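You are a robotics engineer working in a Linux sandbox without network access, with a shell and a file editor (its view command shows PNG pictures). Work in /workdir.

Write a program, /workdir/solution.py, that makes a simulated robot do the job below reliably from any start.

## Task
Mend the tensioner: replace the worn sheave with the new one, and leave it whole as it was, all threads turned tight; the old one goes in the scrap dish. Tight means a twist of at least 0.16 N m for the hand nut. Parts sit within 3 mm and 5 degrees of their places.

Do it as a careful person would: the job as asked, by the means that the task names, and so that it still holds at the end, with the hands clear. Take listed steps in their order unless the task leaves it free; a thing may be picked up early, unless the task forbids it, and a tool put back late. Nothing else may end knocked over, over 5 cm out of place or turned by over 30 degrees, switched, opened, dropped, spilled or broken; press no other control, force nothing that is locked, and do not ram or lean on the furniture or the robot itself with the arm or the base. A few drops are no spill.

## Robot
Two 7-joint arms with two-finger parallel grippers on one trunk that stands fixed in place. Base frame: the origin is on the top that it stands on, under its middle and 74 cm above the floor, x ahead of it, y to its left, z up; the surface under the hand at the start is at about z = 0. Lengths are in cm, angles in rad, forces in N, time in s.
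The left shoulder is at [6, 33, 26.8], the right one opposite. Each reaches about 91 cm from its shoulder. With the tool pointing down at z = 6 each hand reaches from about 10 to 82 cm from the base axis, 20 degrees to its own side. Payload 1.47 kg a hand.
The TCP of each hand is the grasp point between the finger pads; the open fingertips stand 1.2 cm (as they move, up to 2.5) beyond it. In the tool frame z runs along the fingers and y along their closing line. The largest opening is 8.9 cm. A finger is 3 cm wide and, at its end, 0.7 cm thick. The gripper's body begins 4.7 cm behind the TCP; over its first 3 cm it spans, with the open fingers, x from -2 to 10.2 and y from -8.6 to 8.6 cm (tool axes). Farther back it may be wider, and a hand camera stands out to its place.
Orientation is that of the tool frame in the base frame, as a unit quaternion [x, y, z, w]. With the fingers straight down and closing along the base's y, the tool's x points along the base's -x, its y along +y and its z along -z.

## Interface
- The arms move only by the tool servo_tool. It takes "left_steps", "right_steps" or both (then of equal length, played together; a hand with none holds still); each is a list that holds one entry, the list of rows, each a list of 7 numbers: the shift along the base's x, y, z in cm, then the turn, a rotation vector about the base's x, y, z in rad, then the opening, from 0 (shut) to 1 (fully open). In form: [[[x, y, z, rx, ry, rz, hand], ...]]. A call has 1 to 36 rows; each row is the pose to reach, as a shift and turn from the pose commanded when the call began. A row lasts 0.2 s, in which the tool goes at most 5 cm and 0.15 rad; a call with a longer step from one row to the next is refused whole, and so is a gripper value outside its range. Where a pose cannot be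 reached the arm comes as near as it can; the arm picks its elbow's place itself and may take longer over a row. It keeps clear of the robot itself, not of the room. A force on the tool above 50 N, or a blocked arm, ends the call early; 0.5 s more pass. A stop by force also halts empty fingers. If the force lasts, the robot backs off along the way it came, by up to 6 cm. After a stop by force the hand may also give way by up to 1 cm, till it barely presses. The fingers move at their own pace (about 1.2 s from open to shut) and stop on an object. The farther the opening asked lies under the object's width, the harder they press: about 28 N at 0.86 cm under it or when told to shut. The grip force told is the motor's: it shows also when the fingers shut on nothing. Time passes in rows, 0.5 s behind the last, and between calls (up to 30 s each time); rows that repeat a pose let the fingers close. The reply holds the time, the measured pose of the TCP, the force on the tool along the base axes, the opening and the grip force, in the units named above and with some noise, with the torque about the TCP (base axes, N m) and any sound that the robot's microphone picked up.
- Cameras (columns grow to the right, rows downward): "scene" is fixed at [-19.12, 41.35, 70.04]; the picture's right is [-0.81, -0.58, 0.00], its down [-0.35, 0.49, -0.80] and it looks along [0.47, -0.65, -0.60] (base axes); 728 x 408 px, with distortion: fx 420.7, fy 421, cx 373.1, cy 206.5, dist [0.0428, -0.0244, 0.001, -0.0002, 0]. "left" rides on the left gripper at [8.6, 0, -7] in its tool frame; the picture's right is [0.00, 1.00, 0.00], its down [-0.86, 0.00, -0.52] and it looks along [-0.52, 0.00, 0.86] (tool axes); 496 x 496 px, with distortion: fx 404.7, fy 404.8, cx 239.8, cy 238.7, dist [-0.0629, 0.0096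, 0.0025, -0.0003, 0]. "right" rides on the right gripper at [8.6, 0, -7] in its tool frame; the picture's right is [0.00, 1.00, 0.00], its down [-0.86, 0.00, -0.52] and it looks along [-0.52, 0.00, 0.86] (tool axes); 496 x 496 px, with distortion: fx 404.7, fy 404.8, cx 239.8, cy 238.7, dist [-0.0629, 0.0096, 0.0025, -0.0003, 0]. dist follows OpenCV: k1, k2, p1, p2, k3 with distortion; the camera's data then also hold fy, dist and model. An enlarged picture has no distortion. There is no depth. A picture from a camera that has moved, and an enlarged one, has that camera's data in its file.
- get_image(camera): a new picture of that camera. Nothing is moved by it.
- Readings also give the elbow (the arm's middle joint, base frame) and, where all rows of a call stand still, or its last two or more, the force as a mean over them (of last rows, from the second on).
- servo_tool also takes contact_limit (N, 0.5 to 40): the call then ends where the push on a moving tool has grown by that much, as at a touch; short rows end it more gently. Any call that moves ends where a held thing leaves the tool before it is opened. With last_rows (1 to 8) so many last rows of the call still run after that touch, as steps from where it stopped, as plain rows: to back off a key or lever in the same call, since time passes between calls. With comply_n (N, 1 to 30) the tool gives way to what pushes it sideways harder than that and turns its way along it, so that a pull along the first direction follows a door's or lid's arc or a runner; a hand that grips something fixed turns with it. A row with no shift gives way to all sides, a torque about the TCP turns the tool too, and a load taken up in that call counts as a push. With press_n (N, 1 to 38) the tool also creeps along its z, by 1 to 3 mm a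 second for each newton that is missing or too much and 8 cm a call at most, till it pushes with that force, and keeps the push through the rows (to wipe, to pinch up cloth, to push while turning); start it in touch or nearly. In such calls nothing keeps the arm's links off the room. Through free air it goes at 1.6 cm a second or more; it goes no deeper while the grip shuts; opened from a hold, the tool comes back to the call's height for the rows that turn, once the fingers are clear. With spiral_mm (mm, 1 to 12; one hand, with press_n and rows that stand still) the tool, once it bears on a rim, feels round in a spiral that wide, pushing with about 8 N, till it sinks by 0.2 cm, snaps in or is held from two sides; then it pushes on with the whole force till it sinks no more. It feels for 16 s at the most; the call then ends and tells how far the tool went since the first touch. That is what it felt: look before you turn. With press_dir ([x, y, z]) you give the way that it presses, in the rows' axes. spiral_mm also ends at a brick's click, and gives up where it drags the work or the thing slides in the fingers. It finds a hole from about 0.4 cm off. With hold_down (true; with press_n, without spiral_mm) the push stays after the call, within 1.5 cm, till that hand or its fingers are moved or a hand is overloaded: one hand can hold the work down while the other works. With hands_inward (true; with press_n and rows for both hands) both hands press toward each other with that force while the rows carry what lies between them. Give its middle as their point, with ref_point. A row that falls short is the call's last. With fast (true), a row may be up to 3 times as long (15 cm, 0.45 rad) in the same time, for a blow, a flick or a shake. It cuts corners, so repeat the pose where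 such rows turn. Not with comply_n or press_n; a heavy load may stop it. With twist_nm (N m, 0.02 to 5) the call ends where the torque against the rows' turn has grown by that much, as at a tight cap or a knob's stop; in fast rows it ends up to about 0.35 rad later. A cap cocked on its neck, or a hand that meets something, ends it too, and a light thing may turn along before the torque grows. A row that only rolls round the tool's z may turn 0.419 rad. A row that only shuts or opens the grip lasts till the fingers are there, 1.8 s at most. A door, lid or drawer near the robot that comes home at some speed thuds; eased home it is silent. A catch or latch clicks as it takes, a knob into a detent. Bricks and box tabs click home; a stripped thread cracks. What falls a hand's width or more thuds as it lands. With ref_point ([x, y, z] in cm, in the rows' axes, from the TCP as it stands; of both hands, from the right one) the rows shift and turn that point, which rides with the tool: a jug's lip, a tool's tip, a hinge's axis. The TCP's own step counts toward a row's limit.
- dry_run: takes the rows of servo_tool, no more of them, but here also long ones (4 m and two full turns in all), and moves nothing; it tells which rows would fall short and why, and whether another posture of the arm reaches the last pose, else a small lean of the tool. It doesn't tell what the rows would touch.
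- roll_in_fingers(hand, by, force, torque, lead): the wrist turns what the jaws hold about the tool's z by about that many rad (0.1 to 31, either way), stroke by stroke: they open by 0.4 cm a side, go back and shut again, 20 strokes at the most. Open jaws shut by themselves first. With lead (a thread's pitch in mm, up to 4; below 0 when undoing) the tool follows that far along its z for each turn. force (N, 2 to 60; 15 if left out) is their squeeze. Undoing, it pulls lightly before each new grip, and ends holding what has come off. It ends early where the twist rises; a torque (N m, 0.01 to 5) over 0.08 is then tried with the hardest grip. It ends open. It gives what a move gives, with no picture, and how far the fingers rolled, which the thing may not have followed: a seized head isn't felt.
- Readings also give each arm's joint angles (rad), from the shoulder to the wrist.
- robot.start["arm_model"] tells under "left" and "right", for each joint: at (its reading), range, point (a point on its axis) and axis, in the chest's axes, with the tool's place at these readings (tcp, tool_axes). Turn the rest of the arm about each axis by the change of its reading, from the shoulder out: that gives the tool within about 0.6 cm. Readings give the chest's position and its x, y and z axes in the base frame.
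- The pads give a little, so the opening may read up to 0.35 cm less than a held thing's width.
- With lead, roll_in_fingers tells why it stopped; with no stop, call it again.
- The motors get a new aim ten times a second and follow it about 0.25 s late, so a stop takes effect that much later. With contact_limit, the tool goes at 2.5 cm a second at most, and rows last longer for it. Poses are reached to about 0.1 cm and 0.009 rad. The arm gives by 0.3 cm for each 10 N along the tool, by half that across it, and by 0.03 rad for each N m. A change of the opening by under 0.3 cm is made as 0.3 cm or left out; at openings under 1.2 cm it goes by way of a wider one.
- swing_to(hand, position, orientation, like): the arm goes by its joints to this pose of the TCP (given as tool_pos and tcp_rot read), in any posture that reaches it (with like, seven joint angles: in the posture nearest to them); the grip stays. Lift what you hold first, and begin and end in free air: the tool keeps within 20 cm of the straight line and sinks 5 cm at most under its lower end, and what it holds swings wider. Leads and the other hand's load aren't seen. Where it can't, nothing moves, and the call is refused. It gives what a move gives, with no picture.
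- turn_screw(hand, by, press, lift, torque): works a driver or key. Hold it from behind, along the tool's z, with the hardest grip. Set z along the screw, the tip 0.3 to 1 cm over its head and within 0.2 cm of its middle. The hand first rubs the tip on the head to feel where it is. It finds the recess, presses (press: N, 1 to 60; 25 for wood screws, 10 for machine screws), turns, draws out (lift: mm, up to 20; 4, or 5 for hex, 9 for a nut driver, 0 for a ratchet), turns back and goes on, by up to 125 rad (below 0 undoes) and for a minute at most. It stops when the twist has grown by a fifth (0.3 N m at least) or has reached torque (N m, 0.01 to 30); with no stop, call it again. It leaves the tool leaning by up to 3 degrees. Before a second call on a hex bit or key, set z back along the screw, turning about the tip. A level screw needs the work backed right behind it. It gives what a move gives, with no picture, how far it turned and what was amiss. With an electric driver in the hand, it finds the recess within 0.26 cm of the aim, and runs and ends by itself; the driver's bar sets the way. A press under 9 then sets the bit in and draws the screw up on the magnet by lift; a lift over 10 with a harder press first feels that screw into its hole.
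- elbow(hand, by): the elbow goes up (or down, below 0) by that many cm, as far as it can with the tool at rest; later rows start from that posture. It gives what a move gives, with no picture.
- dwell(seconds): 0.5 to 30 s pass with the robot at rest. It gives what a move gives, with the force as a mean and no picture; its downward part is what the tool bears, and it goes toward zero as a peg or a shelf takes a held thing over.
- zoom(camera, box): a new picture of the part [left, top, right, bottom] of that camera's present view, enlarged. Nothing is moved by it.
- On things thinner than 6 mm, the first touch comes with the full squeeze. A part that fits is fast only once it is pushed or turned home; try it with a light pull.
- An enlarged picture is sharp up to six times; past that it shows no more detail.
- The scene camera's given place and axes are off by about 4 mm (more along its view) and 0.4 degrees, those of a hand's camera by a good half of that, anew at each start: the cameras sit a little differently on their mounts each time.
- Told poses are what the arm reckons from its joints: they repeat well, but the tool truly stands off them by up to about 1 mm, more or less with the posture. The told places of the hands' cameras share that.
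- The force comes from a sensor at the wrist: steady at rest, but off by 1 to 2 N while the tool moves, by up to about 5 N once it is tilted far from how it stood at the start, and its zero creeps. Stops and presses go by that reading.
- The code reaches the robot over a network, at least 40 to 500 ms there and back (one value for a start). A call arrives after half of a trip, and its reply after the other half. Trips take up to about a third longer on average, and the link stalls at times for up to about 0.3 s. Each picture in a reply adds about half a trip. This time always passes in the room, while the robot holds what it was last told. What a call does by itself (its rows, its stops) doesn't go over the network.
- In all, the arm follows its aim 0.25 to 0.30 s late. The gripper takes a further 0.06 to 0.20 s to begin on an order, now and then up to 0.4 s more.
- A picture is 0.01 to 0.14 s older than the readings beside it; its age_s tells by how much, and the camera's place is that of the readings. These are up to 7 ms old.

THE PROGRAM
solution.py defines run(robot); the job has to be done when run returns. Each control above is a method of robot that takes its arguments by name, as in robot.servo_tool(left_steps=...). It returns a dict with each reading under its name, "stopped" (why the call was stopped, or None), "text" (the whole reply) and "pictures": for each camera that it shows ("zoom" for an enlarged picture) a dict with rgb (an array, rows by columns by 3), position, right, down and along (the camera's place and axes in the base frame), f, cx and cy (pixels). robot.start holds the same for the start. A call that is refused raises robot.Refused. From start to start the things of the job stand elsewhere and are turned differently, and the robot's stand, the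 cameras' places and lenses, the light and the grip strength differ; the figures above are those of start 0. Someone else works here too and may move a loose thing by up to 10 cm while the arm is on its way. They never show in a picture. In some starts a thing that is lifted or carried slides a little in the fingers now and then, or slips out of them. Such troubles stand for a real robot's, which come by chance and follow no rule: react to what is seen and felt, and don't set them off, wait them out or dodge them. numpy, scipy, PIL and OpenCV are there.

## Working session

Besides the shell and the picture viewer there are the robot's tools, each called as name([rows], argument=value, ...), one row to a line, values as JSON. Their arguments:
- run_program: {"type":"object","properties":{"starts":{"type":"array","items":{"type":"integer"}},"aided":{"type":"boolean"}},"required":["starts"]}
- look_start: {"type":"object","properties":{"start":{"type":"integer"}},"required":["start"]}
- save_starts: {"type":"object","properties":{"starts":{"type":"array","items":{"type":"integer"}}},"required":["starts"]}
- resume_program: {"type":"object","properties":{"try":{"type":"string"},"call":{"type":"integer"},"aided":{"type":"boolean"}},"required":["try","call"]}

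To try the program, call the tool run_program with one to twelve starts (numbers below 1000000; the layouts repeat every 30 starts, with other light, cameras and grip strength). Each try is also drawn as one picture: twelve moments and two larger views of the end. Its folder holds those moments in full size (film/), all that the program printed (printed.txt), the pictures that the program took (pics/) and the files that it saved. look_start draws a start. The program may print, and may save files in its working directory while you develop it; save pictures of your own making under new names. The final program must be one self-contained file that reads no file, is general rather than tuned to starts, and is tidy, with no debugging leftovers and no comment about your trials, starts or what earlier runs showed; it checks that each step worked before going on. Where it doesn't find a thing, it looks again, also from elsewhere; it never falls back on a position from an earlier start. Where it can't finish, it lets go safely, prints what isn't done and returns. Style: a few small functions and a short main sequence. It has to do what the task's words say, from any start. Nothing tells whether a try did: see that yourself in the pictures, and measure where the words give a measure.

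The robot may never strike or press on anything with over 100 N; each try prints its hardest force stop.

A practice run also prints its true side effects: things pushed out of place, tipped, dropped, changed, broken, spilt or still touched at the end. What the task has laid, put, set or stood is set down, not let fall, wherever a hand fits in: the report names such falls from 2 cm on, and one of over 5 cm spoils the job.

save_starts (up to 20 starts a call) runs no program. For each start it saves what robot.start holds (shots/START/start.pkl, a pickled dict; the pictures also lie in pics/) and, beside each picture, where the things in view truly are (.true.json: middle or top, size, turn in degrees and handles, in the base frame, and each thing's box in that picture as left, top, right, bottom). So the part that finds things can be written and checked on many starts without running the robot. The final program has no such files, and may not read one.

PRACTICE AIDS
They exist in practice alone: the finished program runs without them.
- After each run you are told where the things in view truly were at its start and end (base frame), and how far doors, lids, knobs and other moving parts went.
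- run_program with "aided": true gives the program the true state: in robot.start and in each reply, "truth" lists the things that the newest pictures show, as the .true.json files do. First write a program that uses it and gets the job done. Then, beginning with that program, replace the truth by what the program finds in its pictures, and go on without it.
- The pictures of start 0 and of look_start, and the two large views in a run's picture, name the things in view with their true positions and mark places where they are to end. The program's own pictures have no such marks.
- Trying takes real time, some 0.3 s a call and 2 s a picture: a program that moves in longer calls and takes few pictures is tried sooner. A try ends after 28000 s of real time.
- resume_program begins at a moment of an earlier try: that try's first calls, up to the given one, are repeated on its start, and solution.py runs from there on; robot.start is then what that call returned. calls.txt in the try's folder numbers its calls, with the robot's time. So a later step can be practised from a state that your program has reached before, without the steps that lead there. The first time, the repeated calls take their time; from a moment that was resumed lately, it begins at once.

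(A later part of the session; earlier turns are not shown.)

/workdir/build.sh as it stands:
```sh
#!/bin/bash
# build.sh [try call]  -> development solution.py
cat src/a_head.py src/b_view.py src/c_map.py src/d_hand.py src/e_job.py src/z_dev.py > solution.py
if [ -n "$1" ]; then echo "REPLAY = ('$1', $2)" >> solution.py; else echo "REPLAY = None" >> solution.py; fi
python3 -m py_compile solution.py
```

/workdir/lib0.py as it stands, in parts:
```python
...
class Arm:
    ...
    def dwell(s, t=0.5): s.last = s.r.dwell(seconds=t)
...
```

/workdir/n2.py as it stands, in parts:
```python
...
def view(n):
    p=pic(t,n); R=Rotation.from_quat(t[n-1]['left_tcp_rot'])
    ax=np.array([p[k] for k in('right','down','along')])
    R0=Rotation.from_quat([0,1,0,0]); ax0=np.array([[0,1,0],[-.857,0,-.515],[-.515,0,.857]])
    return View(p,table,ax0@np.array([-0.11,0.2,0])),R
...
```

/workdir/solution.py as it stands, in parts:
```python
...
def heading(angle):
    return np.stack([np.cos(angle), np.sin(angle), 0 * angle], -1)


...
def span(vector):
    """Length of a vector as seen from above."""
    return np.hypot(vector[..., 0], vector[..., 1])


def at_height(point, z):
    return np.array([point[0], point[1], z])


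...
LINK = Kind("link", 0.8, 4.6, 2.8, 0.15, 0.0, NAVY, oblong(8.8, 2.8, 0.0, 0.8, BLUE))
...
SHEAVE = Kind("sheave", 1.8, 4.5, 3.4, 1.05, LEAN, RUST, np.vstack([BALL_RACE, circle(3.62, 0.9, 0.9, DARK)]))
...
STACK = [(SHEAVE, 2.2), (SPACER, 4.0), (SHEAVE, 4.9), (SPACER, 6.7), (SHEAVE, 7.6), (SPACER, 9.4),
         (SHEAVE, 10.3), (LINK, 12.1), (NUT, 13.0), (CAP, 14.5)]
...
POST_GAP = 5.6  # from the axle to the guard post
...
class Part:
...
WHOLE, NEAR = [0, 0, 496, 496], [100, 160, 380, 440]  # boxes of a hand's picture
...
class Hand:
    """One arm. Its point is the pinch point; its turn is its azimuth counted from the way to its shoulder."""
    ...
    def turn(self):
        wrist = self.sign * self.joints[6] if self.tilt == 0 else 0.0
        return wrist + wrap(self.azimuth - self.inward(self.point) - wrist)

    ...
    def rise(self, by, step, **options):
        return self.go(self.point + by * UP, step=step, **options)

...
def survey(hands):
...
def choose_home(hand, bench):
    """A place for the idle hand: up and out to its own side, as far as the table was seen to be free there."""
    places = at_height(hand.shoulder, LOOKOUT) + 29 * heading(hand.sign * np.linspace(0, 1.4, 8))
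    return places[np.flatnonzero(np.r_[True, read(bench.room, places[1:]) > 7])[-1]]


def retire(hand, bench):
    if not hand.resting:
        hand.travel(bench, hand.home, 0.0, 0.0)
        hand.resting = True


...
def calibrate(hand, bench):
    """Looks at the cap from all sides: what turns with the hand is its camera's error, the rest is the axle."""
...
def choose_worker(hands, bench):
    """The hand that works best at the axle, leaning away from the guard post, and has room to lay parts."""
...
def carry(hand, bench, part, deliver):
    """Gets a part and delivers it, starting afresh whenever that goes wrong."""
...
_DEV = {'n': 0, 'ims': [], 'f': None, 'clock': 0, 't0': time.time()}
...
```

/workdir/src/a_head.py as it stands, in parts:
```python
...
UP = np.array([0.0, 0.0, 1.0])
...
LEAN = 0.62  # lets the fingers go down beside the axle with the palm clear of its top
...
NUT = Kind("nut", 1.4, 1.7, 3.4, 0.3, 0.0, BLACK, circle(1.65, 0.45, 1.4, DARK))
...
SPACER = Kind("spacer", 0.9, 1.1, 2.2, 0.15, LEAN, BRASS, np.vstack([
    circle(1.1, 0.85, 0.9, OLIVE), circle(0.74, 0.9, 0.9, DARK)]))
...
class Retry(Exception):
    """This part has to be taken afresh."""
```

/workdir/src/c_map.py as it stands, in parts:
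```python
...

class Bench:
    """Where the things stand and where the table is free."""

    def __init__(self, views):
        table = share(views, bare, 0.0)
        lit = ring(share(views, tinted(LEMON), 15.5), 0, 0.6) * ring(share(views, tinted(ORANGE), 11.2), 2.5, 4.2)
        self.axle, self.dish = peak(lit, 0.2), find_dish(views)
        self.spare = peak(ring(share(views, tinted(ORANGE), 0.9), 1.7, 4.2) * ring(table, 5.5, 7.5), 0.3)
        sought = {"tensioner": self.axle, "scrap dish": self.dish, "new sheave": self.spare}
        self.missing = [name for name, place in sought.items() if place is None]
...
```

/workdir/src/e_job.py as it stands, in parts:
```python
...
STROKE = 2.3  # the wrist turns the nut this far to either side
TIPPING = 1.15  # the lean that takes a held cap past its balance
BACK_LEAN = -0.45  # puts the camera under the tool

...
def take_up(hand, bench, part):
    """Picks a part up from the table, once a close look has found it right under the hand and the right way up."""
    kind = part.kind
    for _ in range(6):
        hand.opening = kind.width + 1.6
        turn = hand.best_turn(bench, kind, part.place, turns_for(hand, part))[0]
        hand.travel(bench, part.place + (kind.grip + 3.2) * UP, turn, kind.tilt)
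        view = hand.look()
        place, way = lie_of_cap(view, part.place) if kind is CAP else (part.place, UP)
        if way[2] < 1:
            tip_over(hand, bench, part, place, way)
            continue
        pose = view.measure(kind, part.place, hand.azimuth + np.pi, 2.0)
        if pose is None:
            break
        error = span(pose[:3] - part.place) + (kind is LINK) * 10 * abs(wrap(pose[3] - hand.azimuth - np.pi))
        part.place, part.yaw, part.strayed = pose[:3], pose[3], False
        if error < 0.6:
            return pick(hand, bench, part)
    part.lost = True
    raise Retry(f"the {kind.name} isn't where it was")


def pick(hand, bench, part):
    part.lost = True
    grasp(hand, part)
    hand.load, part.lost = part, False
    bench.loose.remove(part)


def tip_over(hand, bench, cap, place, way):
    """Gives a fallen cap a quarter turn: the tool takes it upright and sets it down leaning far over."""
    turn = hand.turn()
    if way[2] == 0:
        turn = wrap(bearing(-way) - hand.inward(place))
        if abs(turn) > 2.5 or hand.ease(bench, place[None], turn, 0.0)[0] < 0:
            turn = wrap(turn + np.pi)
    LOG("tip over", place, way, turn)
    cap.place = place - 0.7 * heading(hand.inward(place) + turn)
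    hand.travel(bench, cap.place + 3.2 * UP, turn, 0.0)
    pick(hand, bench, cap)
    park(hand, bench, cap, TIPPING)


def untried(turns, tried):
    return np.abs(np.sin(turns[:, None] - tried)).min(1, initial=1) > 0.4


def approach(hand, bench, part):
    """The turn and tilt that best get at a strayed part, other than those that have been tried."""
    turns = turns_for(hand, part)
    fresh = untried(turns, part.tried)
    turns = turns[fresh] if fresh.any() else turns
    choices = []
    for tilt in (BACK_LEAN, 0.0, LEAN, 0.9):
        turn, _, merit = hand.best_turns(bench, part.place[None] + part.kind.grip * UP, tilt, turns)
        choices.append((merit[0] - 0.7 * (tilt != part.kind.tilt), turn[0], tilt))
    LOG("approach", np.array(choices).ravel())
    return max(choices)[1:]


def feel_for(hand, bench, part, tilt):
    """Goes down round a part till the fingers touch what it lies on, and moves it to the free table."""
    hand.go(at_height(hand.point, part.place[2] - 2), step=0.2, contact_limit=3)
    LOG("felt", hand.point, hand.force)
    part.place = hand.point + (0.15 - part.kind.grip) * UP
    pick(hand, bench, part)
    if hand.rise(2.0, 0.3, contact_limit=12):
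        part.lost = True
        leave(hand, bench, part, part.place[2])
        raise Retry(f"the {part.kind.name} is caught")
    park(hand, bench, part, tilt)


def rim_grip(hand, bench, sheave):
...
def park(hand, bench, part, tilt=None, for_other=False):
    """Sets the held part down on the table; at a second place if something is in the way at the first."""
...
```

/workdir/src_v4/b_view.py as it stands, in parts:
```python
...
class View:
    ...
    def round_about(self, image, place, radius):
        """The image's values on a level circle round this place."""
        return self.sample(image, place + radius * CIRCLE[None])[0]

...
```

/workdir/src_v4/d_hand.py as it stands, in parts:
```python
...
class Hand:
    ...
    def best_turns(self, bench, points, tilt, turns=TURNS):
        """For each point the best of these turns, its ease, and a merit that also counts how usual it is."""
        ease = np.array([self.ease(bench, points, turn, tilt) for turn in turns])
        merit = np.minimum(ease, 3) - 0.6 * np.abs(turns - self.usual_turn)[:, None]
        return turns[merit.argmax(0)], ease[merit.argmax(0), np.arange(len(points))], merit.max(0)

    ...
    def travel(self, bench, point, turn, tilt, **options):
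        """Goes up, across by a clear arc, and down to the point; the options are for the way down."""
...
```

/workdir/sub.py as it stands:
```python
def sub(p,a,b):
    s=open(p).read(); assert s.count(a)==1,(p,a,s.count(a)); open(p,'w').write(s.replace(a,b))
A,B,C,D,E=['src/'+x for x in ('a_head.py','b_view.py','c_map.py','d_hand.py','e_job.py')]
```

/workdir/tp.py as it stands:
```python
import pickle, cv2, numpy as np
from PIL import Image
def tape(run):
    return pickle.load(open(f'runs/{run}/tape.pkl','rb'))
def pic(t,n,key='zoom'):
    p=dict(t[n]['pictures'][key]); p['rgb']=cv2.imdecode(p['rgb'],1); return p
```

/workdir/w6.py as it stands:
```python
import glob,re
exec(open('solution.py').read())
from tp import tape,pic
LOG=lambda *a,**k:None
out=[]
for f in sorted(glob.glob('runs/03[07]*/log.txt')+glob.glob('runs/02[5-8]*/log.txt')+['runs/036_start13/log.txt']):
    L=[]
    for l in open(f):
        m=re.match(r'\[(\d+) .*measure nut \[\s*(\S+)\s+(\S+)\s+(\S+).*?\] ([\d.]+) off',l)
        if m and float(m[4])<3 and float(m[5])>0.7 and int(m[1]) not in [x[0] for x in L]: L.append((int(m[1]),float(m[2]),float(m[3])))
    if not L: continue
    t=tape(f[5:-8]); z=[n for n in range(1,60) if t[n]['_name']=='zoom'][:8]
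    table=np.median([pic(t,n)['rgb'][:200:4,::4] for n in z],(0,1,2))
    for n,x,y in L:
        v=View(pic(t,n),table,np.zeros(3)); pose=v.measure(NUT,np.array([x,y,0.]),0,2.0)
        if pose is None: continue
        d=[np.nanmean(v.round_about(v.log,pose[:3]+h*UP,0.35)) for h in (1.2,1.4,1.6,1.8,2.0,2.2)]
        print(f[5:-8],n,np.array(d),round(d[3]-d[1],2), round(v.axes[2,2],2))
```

```bash
cd /workdir && cp -r src src_v4b && cat > e1.py <<'EOF'
from sub import *
sub(E, '''TIPPING = 1.15  # the lean that takes a held cap past its balance
''', '''CAP_TIPPING, NUT_TIPPING = 1.15, 1.3  # the leans that take a held cap or nut past its balance
''')
sub(E, '''            tip_over(hand, bench, part, place, way)
            continue''', '''            tip_cap(hand, bench, part, place, way)
            continue''')
sub(E, '''        if error < 0.6:
            return pick(hand, bench, part)
''', '''        if kind is NUT and collar_up(view, part.place):
            tip_nut(hand, bench, part)
        elif error < 0.6:
            return pick(hand, bench, part)
''')
sub(E, '''def tip_over(hand, bench, cap, place, way):''', '''def tip_cap(hand, bench, cap, place, way):''')
sub(E, '''    park(hand, bench, cap, TIPPING)


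def untried(turns, tried):
    return np.abs(np.sin(turns[:, None] - tried)).min(1, initial=1) > 0.4
''', '''    park(hand, bench, cap, CAP_TIPPING)


def tip_nut(hand, bench, nut):
    """Turns an upside-down nut over: the tool takes it leaning back and sets it down leaning far over."""
    turns, ease, _ = hand.best_turns(bench, nut.place[None] + NUT.grip * UP, -LEAN)
    LOG("tip nut", nut.place, turns, ease)
    has_room = ease[0] > 0.5
    if has_room:
        hand.travel(bench, nut.place + 3.2 * UP, turns[0], -LEAN)
    pick(hand, bench, nut)
    park(hand, bench, nut, has_room * NUT_TIPPING)


def untried(turns, tried, apart=0.4):
    return np.abs(np.sin(turns[:, None] - tried)).min(1, initial=1) > apart
''')
sub(E, '''    fresh = untried(turns, part.tried)
    turns = turns[fresh]''', '''    # A spacer on its side is squared to the fingers by a miss, and then fits them at right angles to that.
    fresh = untried(turns, part.tried[-1:], 0.98) if part.kind is SPACER else untried(turns, part.tried)
    turns = turns[fresh]''')
sub(E, '''        raise Retry(f"the {part.kind.name} is caught")
    park(hand, bench, part, tilt)
''', '''        raise Retry(f"the {part.kind.name} is caught")
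    tipping = np.copysign(LEAN, 0.3 - tilt) * (part.kind is SPACER)  # lays it flat if it stood on its side
    park(hand, bench, part, tilt + tipping)
''')
sub(C, '''class Bench:
    """Where''', '''def collar_up(view, place):
    """Whether a nut lies upside down: its dark bore then opens higher than in the flat top of an upright one."""
    low, high = (np.nanmean(view.round_about(view.log, place + z * UP, 0.35)) for z in (1.4, 1.8))
    LOG("collar", high - low)
    return high < low


class Bench:
    """Where''')
EOF
PYTHONPATH=. python3 e1.py && ./build.sh && python3 w6.py 2>&1 | tail -70
```

```text
026_start30 318 [-1.51 -1.8  -1.45 -1.23 -1.1  -0.96] 0.57 -0.86
026_start33 296 [-1.52 -1.78 -1.49 -1.27 -1.16 -1.04] 0.51 -0.86
026_start35 317 [-1.63 -1.6  -1.33 -1.19 -1.08 -0.96] 0.41 -0.86
026_start36 330 [-1.5  -1.8  -1.56 -1.29 -1.19 -1.07] 0.51 -0.86
026_start42 390 [-1.45 -1.78 -1.57 -1.27 -1.12 -1.  ] 0.52 -0.85
026_start48 284 [-1.53 -1.83 -1.67 -1.35 -1.22 -1.13] 0.49 -0.86
027_start0 369 [-1.5  -1.83 -1.68 -1.35 -1.22 -1.12] 0.48 -0.87
027_start0 375 [-1.53 -1.83 -1.62 -1.34 -1.22 -1.12] 0.49 -0.87
027_start0 381 [-1.5  -1.81 -1.61 -1.29 -1.17 -1.07] 0.52 -0.86
027_start0 387 [-1.53 -1.83 -1.62 -1.33 -1.21 -1.1 ] 0.5 -0.86
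027_start0 393 [-1.5  -1.83 -1.64 -1.34 -1.22 -1.11] 0.49 -0.86
027_start14 284 [-1.25 -1.37 -1.58 -1.81 -1.52 -1.28] -0.45 -0.85
027_start14 319 [-1.5  -1.82 -1.7  -1.33 -1.18 -1.06] 0.49 -0.86
027_start14 354 [-1.42 -1.82 -1.71 -1.28 -1.11 -0.98] 0.54 -0.86
027_start14 360 [-1.44 -1.81 -1.7  -1.31 -1.13 -1.01] 0.5 -0.86
027_start14 366 [-1.42 -1.81 -1.67 -1.26 -1.09 -0.94] 0.55 -0.86
027_start14 372 [-1.45 -1.82 -1.69 -1.3  -1.15 -1.02] 0.52 -0.85
027_start21 300 [-1.63 -1.79 -1.5  -1.38 -1.28 -1.2 ] 0.41 -0.86
027_start21 332 [-1.2  -1.31 -1.75 -1.69 -1.36 -1.21] -0.38 -0.86
027_start7 302 [-1.59 -1.83 -1.65 -1.42 -1.3  -1.2 ] 0.41 -0.85
027_start7 337 [-1.61 -1.78 -1.52 -1.48 -1.42 -1.35] 0.3 -0.86
027_start7 372 [-1.64 -1.83 -1.68 -1.46 -1.36 -1.29] 0.37 -0.86
027_start7 378 [-1.61 -1.82 -1.61 -1.39 -1.3  -1.21] 0.42 -0.86
027_start7 384 [-1.6  -1.82 -1.61 -1.43 -1.32 -1.23] 0.4 -0.85
027_start7 390 [-1.61 -1.83 -1.62 -1.41 -1.31 -1.22] 0.42 -0.85
028_start62 261 [-1.46 -1.79 -1.47 -1.22 -1.1  -0.98] 0.56 -0.85
028_start72 297 [-1.42 -1.74 -1.31 -1.11 -0.99 -0.85] 0.62 -0.85
028_start78 139 [-1.59 -1.82 -1.64 -1.37 -1.27 -1.18] 0.45 -0.86
030_start102 620 [-1.45 -1.8  -1.54 -1.19 -1.04 -0.92] 0.61 -0.86
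030_start104 508 [-1.56 -1.8  -1.42 -1.21 -1.09 -0.97] 0.59 -0.86
030_start108 452 [-1.41 -1.82 -1.56 -1.21 -1.04 -0.92] 0.61 -0.85
030_start110 429 [-1.5  -1.83 -1.77 -1.39 -1.23 -1.1 ] 0.44 -0.85
030_start90 401 [-1.45 -1.81 -1.54 -1.2  -1.04 -0.91] 0.61 -0.86
030_start99 370 [-1.5  -1.76 -1.48 -1.23 -1.11 -0.99] 0.53 -0.85
036_start13 205 [-1.15 -1.05 -1.25 -1.46 -1.   -0.43] -0.41 -0.54
036_start13 219 [-1.27 -1.36 -1.6  -1.72 -1.36 -1.14] -0.36 -0.85
036_start13 229 [-1.22 -1.32 -1.56 -1.82 -1.52 -1.27] -0.5 -0.86
036_start13 298 [-1.48 -1.54 -1.68 -1.72 -1.44 -1.31] -0.18 -0.86
036_start13 300 [-1.46 -1.52 -1.65 -1.73 -1.4  -1.26] -0.21 -0.86
037_start121 530 [-1.63 -1.7  -1.35 -1.24 -1.12 -1.02] 0.46 -0.86
037_start123 334 [-1.54 -1.76 -1.5  -1.32 -1.19 -1.08] 0.45 -0.85
037_start124 467 [-1.57 -1.81 -1.56 -1.36 -1.26 -1.16] 0.45 -0.85
037_start125 204 [-1.52 -1.76 -1.37 -1.16 -1.04 -0.91] 0.6 -0.86
037_start125 206 [-1.55 -1.78 -1.39 -1.19 -1.07 -0.95] 0.59 -0.86
037_start125 400 [-1.49 -1.78 -1.42 -1.2  -1.08 -0.96] 0.58 -0.86
037_start127 408 [-1.52 -1.8  -1.53 -1.26 -1.15 -1.04] 0.54 -0.86
037_start130 429 [-1.49 -1.78 -1.38 -1.18 -1.04 -0.92] 0.61 -0.86
037_start133 398 [-1.51 -1.81 -1.46 -1.2  -1.08 -0.95] 0.6 -0.86
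037_start136 401 [-1.61 -1.84 -1.55 -1.34 -1.23 -1.12] 0.5 -0.86
037_start139 337 [-1.6  -1.78 -1.4  -1.21 -1.08 -0.96] 0.57 -0.85
037_start143 417 [-1.52 -1.8  -1.59 -1.37 -1.28 -1.2 ] 0.43 -0.85
037_start146 332 [-1.67 -1.83 -1.55 -1.38 -1.27 -1.16] 0.45 -0.86
037_start146 386 [-1.49 -1.86 -1.6  -1.26 -1.12 -0.99] 0.6 -0.85
037_start146 388 [-1.49 -1.85 -1.62 -1.26 -1.12 -0.98] 0.59 -0.86
037_start146 875 [-1.52 -1.83 -1.55 -1.3  -1.18 -1.07] 0.53 -0.85
037_start149 623 [-1.51 -1.8  -1.46 -1.21 -1.08 -0.94] 0.59 -0.85
```

```bash
cd /workdir && cat > x11.py <<'EOF'

# ---- fault injection: lays the nut upside down and stands the spacer on its side, then lets the program recover
def _truth(hand, name, bench):
    out = {}
    for cam, box in (('scene', [0, 0, 728, 408]), (hand.side, WHOLE)):
        t = hand.robot.zoom(camera=cam, box=box).get('truth') or []
        for x in (t['things'] if isinstance(t, dict) else t):
            if name in x['name'] and 'centre' in x: out[x['name'] + str(x['centre'])] = x
    for t in out.values():
        if span(np.array(t['centre']) - bench.axle) > 0.6:
            print('   TRUTH', t['name'], t['centre'], 'tilt', t['tilt'], 'yaw', t['yaw'], file=_DEV['f'], flush=True)
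def _run(robot):
    hands = [Hand(robot, "left"), Hand(robot, "right")]
    hands[0].other, hands[1].other = hands[::-1]
    bench = survey(hands)
    spare = Part(SHEAVE, bench.spare)
    bench.loose.add(spare)
    for hand in hands:
        hand.home = choose_home(hand, bench)
    hand = choose_worker(hands, bench)
    retire(hand.other, bench)
    calibrate(hand, bench)
    for kind, z in list(reversed(STACK))[:5]:
        seat = at_height(bench.axle, z) + (kind is LINK) * POST_GAP / 2 * heading(bench.post)
        part = Part(kind, seat, seat, mounted=True)
        carry(hand, bench, part, put_aside)
        try:
            for i in range(2 * (kind in (NUT, SPACER))):
                if kind is NUT:
                    hand.opening = 5.0
                    hand.travel(bench, part.place + 3.5 * UP, hand.turn(), 0.0)
                    tip_nut(hand, bench, part)
                else:
                    hand.opening = 3.8
                    hand.travel(bench, part.place + 3.2 * UP, hand.turn(), 0.0)
                    pick(hand, bench, part)
                    hand.grip = 1.2
                    park(hand, bench, part, 1.45)
                LOG('INJECT', kind.name)
                robot.dwell(seconds=2)
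                _truth(hand, kind.name, bench)
                part.lost = True
                hand.rise(5, 2.0)
                carry(hand, bench, part, park)
                _truth(hand, kind.name, bench)
                LOG('DONE', kind.name)
        except (Stuck, Retry) as e:
            LOG('STUCK', str(e))
            for h in hands: h.load = None
            _truth(hand, kind.name, bench)
EOF
./build.sh && cat x11.py >> solution.py
```

```text
(no output)
```

run_program(starts=[0,9,13,20], aided=true)

```text
start 0: the program ran to its end; ended at 762 s after 424 calls; force stops 0; side effects: sheave gap2 is still touched; picture: runs/038_start0/film.png
truly, at the start (base frame, cm): line sheave middle [28.0, -15.0, 3.1], turned -90.0 degrees; new sheave middle [13.4, 5.4, 0.9], turned 66.0 degrees; line sheave middle [28.0, -15.0, 8.5], turned -90.0 degrees; line sheave middle [28.0, -15.0, 11.2], turned -90.0 degrees; guard link middle [30.8, -15.0, 12.4], turned -90.0 degrees; hand nut middle [28.0, -15.0, 13.7], turned -90.0 degrees; thread cap middle [28.0, -15.0, 15.3], turned -90.0 degrees; worn sheave middle [28.0, -15.0, 5.8], turned -90.0 degrees; scrap dish inside top [29.0, -50.0, 0.4], turned -90.0 degrees; scrap dish middle [29.0, -50.0, 1.5], turned -90.0 degrees; leaflet middle [51.3, -17.0, 13.3], turned -90.0 degrees
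truly, at the end (base frame, cm): line sheave middle [28.0, -15.0, 3.1], turned -90.0 degrees; line sheave middle [28.0, -15.0, 8.5], turned -90.0 degrees; brass spacer middle [50.7, 31.4, 34.7], turned 113.0 degrees; line sheave middle [31.5, 4.6, 0.9], turned -27.0 degrees; guard link middle [54.0, 21.0, 0.4], turned -69.0 degrees; hand nut middle [45.6, 15.8, 0.7], turned -157.0 degrees; thread cap middle [25.4, 0.0, 0.8], turned -84.0 degrees; worn sheave middle [28.0, -15.0, 5.8], turned -90.0 degrees; scrap dish inside top [29.0, -50.0, 0.4], turned -90.0 degrees

start 9: the program ran to its end; ended at 1370 s after 942 calls; force stops 0; side effects: none; picture: runs/038_start9/film.png
truly, at the start (base frame, cm): line sheave middle [55.0, 2.0, 3.1], turned -180.0 degrees; new sheave middle [76.8, -6.9, 0.9], turned 23.0 degrees; line sheave middle [55.0, 2.0, 8.5], turned -180.0 degrees; line sheave middle [55.0, 2.0, 11.2], turned -180.0 degrees; guard link middle [55.0, -0.8, 12.4], turned -180.0 degrees; hand nut middle [55.0, 2.0, 13.7], turned -180.0 degrees; thread cap middle [55.0, 2.0, 15.3], turned -180.0 degrees; worn sheave middle [55.0, 2.0, 5.8], turned -180.0 degrees; scrap dish inside top [20.0, 1.0, 0.4], turned -180.0 degrees; scrap dish middle [20.0, 1.0, 1.5], turned -180.0 degrees
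truly, at the end (base frame, cm): line sheave middle [55.0, 2.0, 3.1], turned -180.0 degrees; new sheave middle [76.8, -6.9, 0.9], turned 23.0 degrees; line sheave middle [55.0, 2.0, 8.5], turned -180.0 degrees; brass spacer middle [35.5, 12.1, 0.5], turned 148.0 degrees; line sheave middle [51.1, 14.9, 0.9], turned 168.0 degrees; guard link middle [37.6, -4.6, 0.4], turned -172.0 degrees; hand nut middle [58.7, 18.2, 1.7], turned -40.0 degrees; thread cap middle [63.0, 14.9, 0.8], turned -167.0 degrees; worn sheave middle [55.0, 2.0, 5.8], turned -180.0 degrees; scrap dish inside top [20.0, 1.0, 0.4], turned -180.0 degrees; scrap dish middle [20.0, 1.0, 1.5], turned -180.0 degrees; leaflet middle [66.5, -28.8, 13.3], turned 178.0 degrees
Trying again: the fingers missed the nut.
Trying again: the fingers missed the nut.
Trying again: the fingers missed the nut.
Trying again: the nut isn't where it was.
Trying again: the fingers missed the nut.
Trying again: the fingers missed the nut.
Trying again: the fingers missed the nut.
Trying again: the fingers missed the nut.
Trying again: the fingers missed the nut.
Trying again: the fingers missed the nut.
Trying again: the fingers missed the nut.
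Trying again: the fingers missed the nut.
Trying again: the fingers missed the nut.
Trying again: the fingers missed the nut.

start 13: the program ran to its end; ended at 852 s after 531 calls; force stops 0; side effects: sheave gap2 is still touched; picture: runs/038_start13/film.png
truly, at the start (base frame, cm): line sheave middle [28.0, -10.0, 3.1], turned -90.0 degrees; new sheave middle [36.0, 19.6, 0.9], turned 6.0 degrees; line sheave middle [28.0, -10.0, 8.5], turned -90.0 degrees; line sheave middle [28.0, -10.0, 11.2], turned -90.0 degrees; guard link middle [30.8, -10.0, 12.4], turned -90.0 degrees; hand nut middle [28.0, -10.0, 13.7], turned -90.0 degrees; thread cap middle [28.0, -10.0, 15.3], turned -90.0 degrees; worn sheave middle [28.0, -10.0, 5.8], turned -90.0 degrees; scrap dish inside top [29.0, -45.0, 0.4], turned -90.0 degrees; leaflet middle [56.1, -13.4, 13.3], turned -109.0 degrees
truly, at the end (base frame, cm): line sheave middle [28.0, -10.0, 3.1], turned -90.0 degrees; new sheave middle [36.0, 19.6, 0.9], turned 6.0 degrees; line sheave middle [28.0, -10.0, 8.5], turned -90.0 degrees; brass spacer middle [57.0, 21.2, 6.2], turned 176.0 degrees; line sheave middle [48.0, 30.1, 0.9], turned -4.0 degrees; guard link middle [27.1, 5.9, 0.4], turned -102.0 degrees; hand nut middle [56.0, 27.4, 1.7], turned 94.0 degrees; thread cap middle [34.5, 6.0, 0.8], turned -71.0 degrees; worn sheave middle [28.0, -10.0, 5.8], turned -90.0 degrees; scrap dish inside top [29.0, -45.0, 0.4], turned -90.0 degrees; leaflet middle [56.1, -13.4, 13.3], turned -109.0 degrees
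Trying again: the spacer slipped out of the fingers.

start 20: the program ran to its end; ended at 1195 s after 637 calls; force stops 0; side effects: none; picture: runs/038_start20/film.png
truly, at the start (base frame, cm): line sheave middle [23.0, -5.0, 3.1], turned -90.0 degrees; new sheave middle [25.5, 7.6, 0.9], turned 92.0 degrees; line sheave middle [23.0, -5.0, 8.5], turned -90.0 degrees; line sheave middle [23.0, -5.0, 11.2], turned -90.0 degrees; guard link middle [25.8, -5.0, 12.4], turned -90.0 degrees; hand nut middle [23.0, -5.0, 13.7], turned -90.0 degrees; thread cap middle [23.0, -5.0, 15.3], turned -90.0 degrees; worn sheave middle [23.0, -5.0, 5.8], turned -90.0 degrees; scrap dish inside top [24.0, -40.0, 0.4], turned -90.0 degrees; leaflet middle [52.7, -17.7, 13.3], turned -86.0 degrees; scrap dish middle [24.0, -40.0, 1.5], turned -90.0 degrees
truly, at the end (base frame, cm): line sheave middle [23.0, -5.0, 3.1], turned -90.0 degrees; new sheave middle [25.5, 7.6, 0.9], turned 92.0 degrees; line sheave middle [23.0, -5.0, 8.5], turned -90.0 degrees; brass spacer middle [33.1, -58.5, 0.5], turned 74.0 degrees; line sheave middle [39.0, 10.5, 0.9], turned -96.0 degrees; guard link middle [36.1, 25.4, 0.4], turned -147.0 degrees; hand nut middle [33.1, 18.0, 0.7], turned 124.0 degrees; thread cap middle [21.0, 15.0, 0.8], turned -78.0 degrees; worn sheave middle [23.0, -5.0, 5.8], turned -90.0 degrees; scrap dish inside top [24.0, -40.0, 0.4], turned -90.0 degrees; scrap dish middle [24.0, -40.0, 1.5], turned -90.0 degrees; leaflet middle [52.7, -17.7, 13.3], turned -86.0 degrees
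Trying again: the fingers missed the nut.
```

```bash
cd /workdir && for s in 0 9; do echo == $s; grep -v -E 'travel|stroke|spot|suits|worker' runs/038_start$s/log.txt | cut -c1-170 | sed -n '14,140p'; done
```

```text
== 0
[145 237s 595r] unscrew [ 28.1  -14.97  14.42] 3.36
[146 239s 601r] lifted [ 28.03 -14.97  16.24] [-0.5  0.  -0.4] 3.36
[153 257s 651r] laid [-0.    0.02 -0.12] [-0.5  0.1  0.3] 3.36 stopped in row 25 (left hand): the force on the tool changed by as muc
[156 261s 659r] tip nut [54.   21.02  0.  ] [1.6] [3.44]
[161 274s 682r] grasp [0.01 0.01 0.02] [-0.9  0.4  0.1] None
[162 276s 684r] shut 3.41 [0.02 0.01 0.04] [-1.1  0.4  0.3]
[173 304s 745r] laid [ 0.01 -0.03  0.62] [-1.7 -0.3  0.4] 3.41 stopped in row 20 (left hand): the force on the tool changed by as muc
[175 307s 752r] INJECT nut
   TRUTH hand nut [26.1, 2.8, 0.7] tilt 0 yaw -103.0
[221 369s 893r] find nut 13.0 [ 30.  -12.5   0. ] 0.02
[221 369s 893r] find nut 12.1 [ 30.  -13.5   0. ] 0.02
[221 369s 893r] find nut 11.2 [ 30.5 -14.5   0. ] 0.02
[221 369s 894r] find nut 0.0 [26.5  3.   0. ] 0.55
[221 369s 894r] approach [ 0.17 -1.2  -0.45  1.2   2.2   0.    0.63  2.    0.62 -0.07 -1.    0.9 ]
[229 387s 939r] measure nut [26.15  2.59 -0.15  0.  ] 0.83 off [-0.35 -0.41 -0.15]
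[229 387s 939r] measure nut [26.15  2.59 -0.15  0.  ] 0.83 off [-0.35 -0.41 -1.15]
[231 389s 944r] measure nut [26.15  2.6  -0.13  0.  ] 0.83 off [-0.35 -0.4  -0.13]
[231 389s 944r] collar 0.46
[232 392s 952r] grasp [ 0.06  0.01 -0.01] [-0.4 -0.2 -0.1] None
[233 394s 956r] shut 3.36 [ 0.06  0.02 -0.01] [-0.3  0.  -0.1]
[239 407s 1004r] laid [-0.04  0.06 -0.01] [-0.7  0.1  0.5] 3.36 stopped in row 24 (left hand): the force on the tool changed by as muc
   TRUTH hand nut [43.4, 21.1, 0.7] tilt 0 yaw -155.0
[243 410s 1017r] DONE nut
[244 412s 1020r] tip nut [43.46 21.06  0.  ] [0.6] [6.81]
[247 422s 1040r] grasp [-0.06  0.03 -0.01] [-0.9 -0.2  0. ] None
[248 423s 1044r] shut 2.16 [-0.06  0.03 -0.01] [-0.9 -0.3 -0.1]
[250 426s 1050r] STUCK the fingers missed the nut
   TRUTH hand nut [45.6, 15.8, 0.7] tilt 0 yaw -157.0
[257 437s 1075r] measure link [ 30.6  -15.05  11.95   0.  ] 0.83 off [-0.29  0.13 -0.15]
[259 441s 1082r] grasp [-0.06  0.1  -0.03] [-0.5 -0.1 -0.1] None
[260 443s 1090r] shut 2.81 [-0.05  0.06 -0.03] [-0.5  0.1  0.1]
[261 446s 1103r] lifted [ 30.83 -15.07  16.23] [-0.4  0.1 -0.7] 2.81
[266 461s 1142r] laid [0.08 0.04 0.29] [ 0.  -0.2 -0.1] 2.81 stopped in row 23 (left hand): the force on the tool changed by as muc
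[275 477s 1176r] measure sheave [ 28.01 -15.02  10.2    0.  ] 0.84 off [-0.08  0.06 -0.1 ]
[275 477s 1176r] colour 1.86
[276 480s 1181r] grasp [-0.04 -0.06  0.07] [-0.3  0.6  0.1] None
[277 482s 1187r] shut 3.36 [-0.03 -0.04  0.08] [-0.1  0.9  0.5]
[278 487s 1203r] lifted [ 28.03 -15.09  16.15] [-0.2  0.5 -0.8] 3.36
[282 498s 1233r] laid [ 0.01  0.04 -0.01] [0.1 0.3 0.5] 3.36 stopped in row 25 (left hand): the force on the tool changed by as muc
[288 507s 1254r] measure spacer [ 28.02 -15.03   9.31   0.  ] 0.74 off [-0.07  0.05 -0.09]
[289 510s 1259r] grasp [-0.01 -0.05  0.05] [-0.4  0.6  0.2] None
[290 512s 1266r] shut 2.16 [ 0.01 -0.04  0.04] [0.2 1.1 0.2]
[291 517s 1285r] lifted [ 27.98 -15.04  16.23] [-0.2  0.6 -0.1] 2.16
[297 536s 1336r] laid [ 0.02 -0.01 -0.02] [-0.1 -0.2  0.1] 2.16 stopped in row 25 (left hand): the force on the tool changed by as muc
[302 548s 1361r] grasp [ 0.08 -0.04  0.08] [-0.6  0.3  0.1] None
[303 550s 1364r] shut 2.16 [ 0.08 -0.04  0.09] [-0.4  0.1  0.3]
[313 576s 1448r] laid [ 0.1  -0.04  1.46] [-1.3  0.9  0.1] 2.16 stopped in row 15 (left hand): the force on the tool changed by as muc
[316 586s 1478r] laid [ 0.08 -0.03  1.48] [-1.8  0.6  1.2] 2.16 stopped in row 14 (left hand): the force on the tool changed by as muc
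[318 588s 1485r] INJECT spacer
[366 654s 1636r] find spacer 9.4 None 0.0
[366 654s 1636r] find spacer 8.5 None 0.0
[366 654s 1637r] find spacer 0.0 [25.5 10.5  0. ] 0.45
[366 654s 1637r] approach [ 0.14 -0.4  -0.45  0.34  0.6   0.    0.2   1.2   0.62 -1.14 -1.2   0.9 ]
[371 667s 1666r] measure spacer [25.5  10.34 -0.01  0.  ] 0.84 off [ 0.   -0.16 -0.01]
[371 667s 1666r] measure spacer [25.5  10.34 -0.01  0.  ] 0.84 off [ 0.   -0.16 -1.01]
[373 673s 1677r] felt [25.57 10.29 -0.05] [-0.6  0.1  0.6]
[374 674s 1679r] grasp [-0.01  0.03 -0.01] [-0.5  0.1  0.2] None
[375 675s 1683r] shut 2.21 [-0.01  0.03 -0.01] [-0.8  0.   0.3]
[380 690s 1726r] laid [-0.04  0.01 -0.11] [0.  0.1 0.4] 2.21 stopped in row 25 (left hand): the force on the tool changed by as muc
[384 694s 1736r] measure spacer [50.07 34.06  0.08  0.  ] 1.0 off [0.61 1.05 0.08]
[386 695s 1739r] measure spacer [50.07 34.04 -0.07  0.  ] 0.8 off [-0.   -0.01 -0.07]
[387 698s 1746r] grasp [-0.04  0.01  0.08] [-0.1  0.1 -0.1] None
[388 700s 1750r] shut 2.16 [-0.05  0.01  0.07] [-0.1  0.1  0. ]
[390 707s 1767r] laid [ 0.03  0.05 -0.  ] [0.  0.1 0.4] 2.16 stopped in row 24 (left hand): the force on the tool changed by as muc
   TRUTH brass spacer [49.6, 33.1, 0.5] tilt 180 yaw 158.0
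[394 710s 1776r] DONE spacer
[397 720s 1794r] grasp [ 0.02  0.01 -0.04] [-0.7  0.1  0.2] None
[398 721s 1798r] shut 2.16 [ 0.04  0.   -0.02] [-0.5  0.1  0.2]
[407 742s 1860r] laid [-0.02  0.    1.47] [-1.7  0.9 -0.2] 2.16 stopped in row 14 (left hand): the force on the tool changed by as muc
[410 749s 1879r] flipped [49.56 21.74 32.91] [-0.29 -0.84  0.47  2.82  2.39  0.62 -2.17]
[418 758s 1902r] flipped [50.66 27.87 33.01] [-0.78 -1.25  1.11  2.74  2.59  0.34 -1.6 ]
[422]   >> left hand out of reach, approached as far as the arm can: row 3 (row 3: the arm would meet the robot's body; short by 0.6 cm and 0.07 rad)
[422 762s 1918r] STUCK the left arm was stopped on its way
   TRUTH brass spacer [50.7, 31.4, 34.7] tilt 97 yaw 113.0
== 9
[148 227s 582r] unscrew [55.06  2.04 14.4 ] 3.37
[149 229s 589r] lifted [55.04  2.   16.22] [ 0.5 -0.1 -0.5] 3.37
[160 248s 637r] laid [ 0.   -0.07 -0.24] [ 0.1 -0.1  0.3] 3.37 stopped in row 27 (left hand): the force on the tool changed by as muc
[163 252s 645r] tip nut [58.5  17.93  0.  ] [0.8] [1.46]
[168 265s 670r] grasp [0.02 0.02 0.01] [ 0.3 -0.1  0.1] None
[169 267s 673r] shut 3.37 [0.05 0.01 0.04] [ 0.7 -0.3  0.5]
[179 289s 725r] laid [ 0.11 -0.03  0.62] [-0.7 -0.7  1.7] 3.37 stopped in row 21 (left hand): the force on the tool changed by as muc
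[181 291s 731r] INJECT nut
   TRUTH hand nut [32.9, 2.2, 1.7] tilt 90 yaw -34.0
[227 346s 858r] find nut 13.0 [53.   0.5  0. ] 0.03
[227 346s 858r] find nut 12.1 [53.5  0.5  0. ] 0.03
[227 346s 858r] find nut 11.2 [50.  0.  0.] 0.04
[227 346s 858r] find nut 0.0 [33.   2.5  0. ] 0.43
[227 346s 858r] approach [ 1.17  0.6  -0.45  1.58  0.8   0.    1.34 -2.    0.62  1.1  -1.6   0.9 ]
[232 358s 886r] measure nut [32.89  2.87  0.13  0.  ] 0.31 off [-0.11  0.37  0.13]
[232 358s 886r] measure nut [33.15  2.53  1.    0.  ] 0.27 off [0.15 0.03 0.  ]
[233 364s 897r] felt [33.02  2.5  -0.21] [0.4 0.  0.8]
[234 364s 900r] grasp [ 0.02  0.02 -0.07] [ 0.3 -0.2  0. ] None
[235 366s 904r] shut 2.2 [0.04 0.04 0.04] [0.7 1.3 2.7]
[237 368s 910r] RETRY the fingers missed the nut [32.98  2.57  2.99]
[276 414s 1027r] find nut 13.0 [53.5  0.   0. ] 0.02
[276 414s 1027r] find nut 12.1 [53.5  0.5  0. ] 0.02
[276 414s 1027r] find nut 11.2 [50.  0.  0.] 0.03
[276 414s 1027r] find nut 0.0 [32.5  3.   0. ] 0.41
[276 414s 1027r] approach [ 0.16  1.4  -0.45  1.17 -1.8   0.    0.65 -1.8   0.62  0.78 -1.6   0.9 ]
[283 429s 1057r] measure nut [32.86  2.99  0.63  0.  ] 0.42 off [ 0.36 -0.01  0.63]
[283 429s 1057r] measure nut [32.92  3.28  0.7   0.  ] 0.31 off [ 0.42  0.28 -0.3 ]
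[284 434s 1066r] felt [32.54  2.94 -0.22] [0.3 0.  0.9]
[285 434s 1068r] grasp [-0.03  0.03 -0.05] [ 0.2 -0.1  0.3] None
[286 436s 1072r] shut 2.24 [-0.02 -0.01  0.07] [0.1 0.3 2.8]
[288 438s 1076r] RETRY the fingers missed the nut [32.44  3.02  2.9 ]
[329 486s 1177r] find nut 13.0 [53.   0.5  0. ] 0.03
[329 486s 1177r] find nut 12.1 [53.5  0.5  0. ] 0.03
[329 486s 1177r] find nut 11.2 [50.  0.  0.] 0.04
[329 486s 1177r] find nut 0.0 [32.  3.  0.] 0.41
[329 486s 1177r] approach [-0.47  0.2  -0.45  0.1  -0.6   0.   -0.63 -1.2   0.62 -0.28 -1.2   0.9 ]
[334 498s 1199r] measure nut [32.28  3.55 -0.7   0.  ] 0.31 off [ 0.28  0.55 -0.7 ]
[334 498s 1199r] measure nut [32.49  2.76  0.39  0.  ] 0.27 off [ 0.49 -0.24 -0.61]
[335 503s 1207r] felt [32.06  3.06 -0.22] [ 0.3 -0.1  1. ]
[336 503s 1209r] grasp [-0.01 -0.03 -0.05] [ 0.2 -0.1  0.3] None
[337 505s 1211r] shut 2.16 [ 0.   -0.04  0.06] [0.1 0.1 2. ]
[339 507s 1217r] RETRY the fingers missed the nut [31.97  3.06  2.96]
[378 554s 1317r] find nut 13.0 [53.   0.5  0. ] 0.03
[378 554s 1317r] find nut 12.1 [53.5  0.5  0. ] 0.03
[378 554s 1318r] find nut 11.2 [50.  0.  0.] 0.03
[378 554s 1318r] find nut 0.0 [32.  3.  0.] 0.42
[378 554s 1318r] approach [-0.47  0.2  -0.45 -0.08  0.2   0.   -0.63 -1.2   0.62 -0.28 -1.2   0.9 ]
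[382 565s 1341r] measure nut [31.14  3.82 -0.76  0.  ] 0.48 off [-0.86  0.82 -0.76]
[382 565s 1341r] measure nut [31.83  3.16  0.1   0.  ] 0.38 off [-0.17  0.16 -0.9 ]
[383 570s 1350r] felt [31.96  3.05 -0.2 ] [ 0.5 -0.1  0.8]
[384 571s 1352r] grasp [-0.03  0.   -0.04] [ 0.3 -0.2  0.3] None
[385 572s 1355r] shut 3.37 [-0.02 -0.01  0.01] [-0.2  0.1  0.9]
[391 586s 1393r] laid [-0.04  0.03 -0.37] [ 0.  -0.2  0.7] 3.37 stopped in row 28 (left hand): the force on the tool changed by as muc
[395 590s 1402r] measure nut [58.08 18.87 -0.71  0.  ] 0.4 off [-0.38  0.84 -0.71]
[395 590s 1402r] RETRY the nut isn't where it was [58.4  18.04  3.41]
[434 637s 1504r] find nut 13.0 [53.  7.  0.] 0.01
[434 637s 1504r] find nut 12.1 [54.   7.5  0. ] 0.02
[434 637s 1504r] find nut 11.2 [54.5  7.5  0. ] 0.04
[434 637s 1505r] find nut 0.0 [58.5 18.   0. ] 0.41
[434 637s 1505r] approach [-0.42  2.   -0.45  0.6   2.    0.   -0.84 -1.2   0.62 -5.93  2.    0.9 ]
[442 653s 1541r] measure nut [58.13 18.    0.51  0.  ] 0.31 off [-0.37  0.    0.51]
[442 653s 1541r] measure nut [58.02 18.03  0.8   0.  ] 0.29 off [-0.48  0.03 -0.2 ]
[443 658s 1551r] felt [58.5  18.03 -0.22] [0.6 0.1 0.7]
[444 659s 1553r] grasp [-0.02 -0.01 -0.06] [0.2 0.1 0.3] None
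[445 660s 1556r] shut 2.2 [-0.07 -0.06  0.03] [-0.8 -0.4  2.3]
[447 662s 1562r] RETRY the fingers missed the nut [58.46 18.04  2.95]
[489 711s 1677r] find nut 13.0 [54.   7.5  0. ] 0.01
[489 711s 1677r] find nut 12.1 [54.   7.5  0. ] 0.02
[489 711s 1677r] find nut 11.2 [54.   7.5  0. ] 0.03
[489 711s 1677r] find nut 0.0 [58.5 18.   0. ] 0.41
[489 711s 1678r] approach [ 2.24 -0.6  -0.45  2.98 -0.6   0.    0.7  -0.6   0.62  0.02  0.8   0.9 ]
[494 724s 1705r] measure nut [57.59 19.02 -1.21  0.  ] 0.35 off [-0.91  1.02 -1.21]
[494 724s 1705r] measure nut [58.76 18.    0.58  0.  ] 0.25 off [ 0.26 -0.   -0.42]
[495 728s 1715r] felt [58.44 17.99 -0.24] [0.1 0.1 0.7]
[496 729s 1717r] grasp [-0.01 -0.01 -0.05] [ 0.4 -0.2  0.1] None
[497]   >> stopped in row 1 (left hand): the held thing left the tool; the commanded pose is now the measured one
[497 730s 1720r] shut 2.16 [0.05 0.05 0.08] [1.2 1.1 2.5]
[499 733s 1726r] RETRY the fingers missed the nut [58.52 18.09  2.97]
[538 780s 1822r] find nut 13.0 [54.   7.5  0. ] 0.01
[538 780s 1823r] find nut 12.1 [54.   7.5  0. ] 0.02
[538 780s 1823r] find nut 11.2 [54.   7.5  0. ] 0.04
[538 780s 1823r] find nut 0.0 [58.5 18.5  0. ] 0.43
[538 780s 1823r] approach [ 2.28 -0.6  -0.45  2.98 -0.6   0.    0.69 -0.6   0.62  0.24  0.8   0.9 ]
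[543 792s 1846r] measure nut [58.14 17.63  0.62  0.  ] 0.33 off [-0.36 -0.87  0.62]
[543 792s 1846r] measure nut [58.14 17.64  0.61  0.  ] 0.35 off [-0.36 -0.86 -0.39]
[544 797s 1856r] felt [58.52 18.52 -0.24] [-0.2 -0.2  1.3]
[545 798s 1858r] grasp [-0.01  0.01 -0.04] [ 0.4 -0.2  0.3] None
[546 799s 1860r] shut 2.16 [0.07 0.02 0.06] [1.8 1.3 2.6]
[548 802s 1865r] RETRY the fingers missed the nut [58.48 18.56  2.88]
[587 847s 1964r] find nut 13.0 [54.   7.5  0. ] 0.01
[587 847s 1964r] find nut 12.1 [54.   7.5  0. ] 0.02
[587 847s 1964r] find nut 11.2 [54.   7.5  0. ] 0.04
[587 847s 1964r] find nut 0.0 [58.5 18.   0. ] 0.41
[587 847s 1964r] approach [ 2.24 -0.6  -0.45  2.98 -0.6   0.    0.7  -0.6   0.62  0.02  0.8   0.9 ]
[592 860s 1991r] measure nut [58.15 17.67  0.62  0.  ] 0.31 off [-0.35 -0.33  0.62]
[592 860s 1991r] measure nut [58.3  17.43  0.93  0.  ] 0.25 off [-0.2  -0.57 -0.07]
[593 864s 2001r] felt [58.54 17.98 -0.22] [ 0.5 -0.3  0.4]
[594 865s 2003r] grasp [-0.01  0.   -0.04] [ 0.4 -0.1  0.4] None
[595 867s 2007r] shut 2.16 [-0.02  0.01  0.05] [1.  0.5 1.3]
[597 869s 2013r] RETRY the fingers missed the nut [58.49 18.    2.92]
[636 915s 2113r] find nut 13.0 [53.  7.  0.] 0.01
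[636 915s 2113r] find nut 12.1 [54.   7.5  0. ] 0.02
[636 915s 2113r] find nut 11.2 [54.   7.5  0. ] 0.04
[636 915s 2113r] find nut 0.0 [58.5 18.5  0. ] 0.41
[636 915s 2113r] approach [ 2.28 -0.6  -0.45  2.98 -0.6   0.    0.69 -0.6   0.62  0.24  0.8   0.9 ]
[641 928s 2138r] measure nut [58.01 17.88  0.22  0.  ] 0.25 off [-0.49 -0.62  0.22]
[641 928s 2138r] measure nut [58.18 17.63  0.6   0.  ] 0.21 off [-0.32 -0.87 -0.4 ]
[642 932s 2146r] felt [58.49 18.42 -0.22] [ 0.2 -0.3  0.9]
[643 933s 2147r] grasp [ 0.    0.   -0.07] [ 0.3 -0.2  0.2] None
[644 935s 2150r] shut 2.2 [ 0.07 -0.02  0.05] [-0.1 -1.1  2.7]
[646 937s 2154r] RETRY the fingers missed the nut [58.51 18.49  2.92]
[685 983s 2249r] find nut 13.0 [53.  7.  0.] 0.01
[685 983s 2249r] find nut 12.1 [54.   7.5  0. ] 0.02
[685 983s 2249r] find nut 11.2 [57.5  7.   0. ] 0.04
[685 983s 2250r] find nut 0.0 [58.5 18.   0. ] 0.43
[685 983s 2250r] approach [ 2.24 -0.6  -0.45  2.98 -0.6   0.    0.7  -0.6   0.62  0.02  0.8   0.9 ]
[690 995s 2269r] measure nut [57.89 18.08  0.01  0.  ] 0.33 off [-0.61  0.08  0.01]
[690 995s 2269r] measure nut [58.14 17.67  0.62  0.  ] 0.33 off [-0.36 -0.33 -0.38]
[691 1000s 2278r] felt [58.53 17.94 -0.21] [0.1 0.1 1. ]
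[692 1001s 2279r] grasp [ 0.   -0.02 -0.05] [ 0.2 -0.1  0.2] None
[693 1002s 2282r] shut 2.16 [-0.01 -0.02  0.07] [0.4 0.1 0.3]
[695 1005s 2287r] RETRY the fingers missed the nut [58.48 18.02  2.94]
[734 1051s 2367r] find nut 13.0 [53.  7.  0.] 0.01
[734 1051s 2368r] find nut 12.1 [54.   7.5  0. ] 0.02
[734 1051s 2368r] find nut 11.2 [54.5  7.5  0. ] 0.04
[734 1051s 2368r] find nut 0.0 [58.5 18.5  0. ] 0.4
[734 1051s 2368r] approach [ 2.28 -0.6  -0.45  2.98 -0.6   0.    0.69 -0.6   0.62  0.24  0.8   0.9 ]
```

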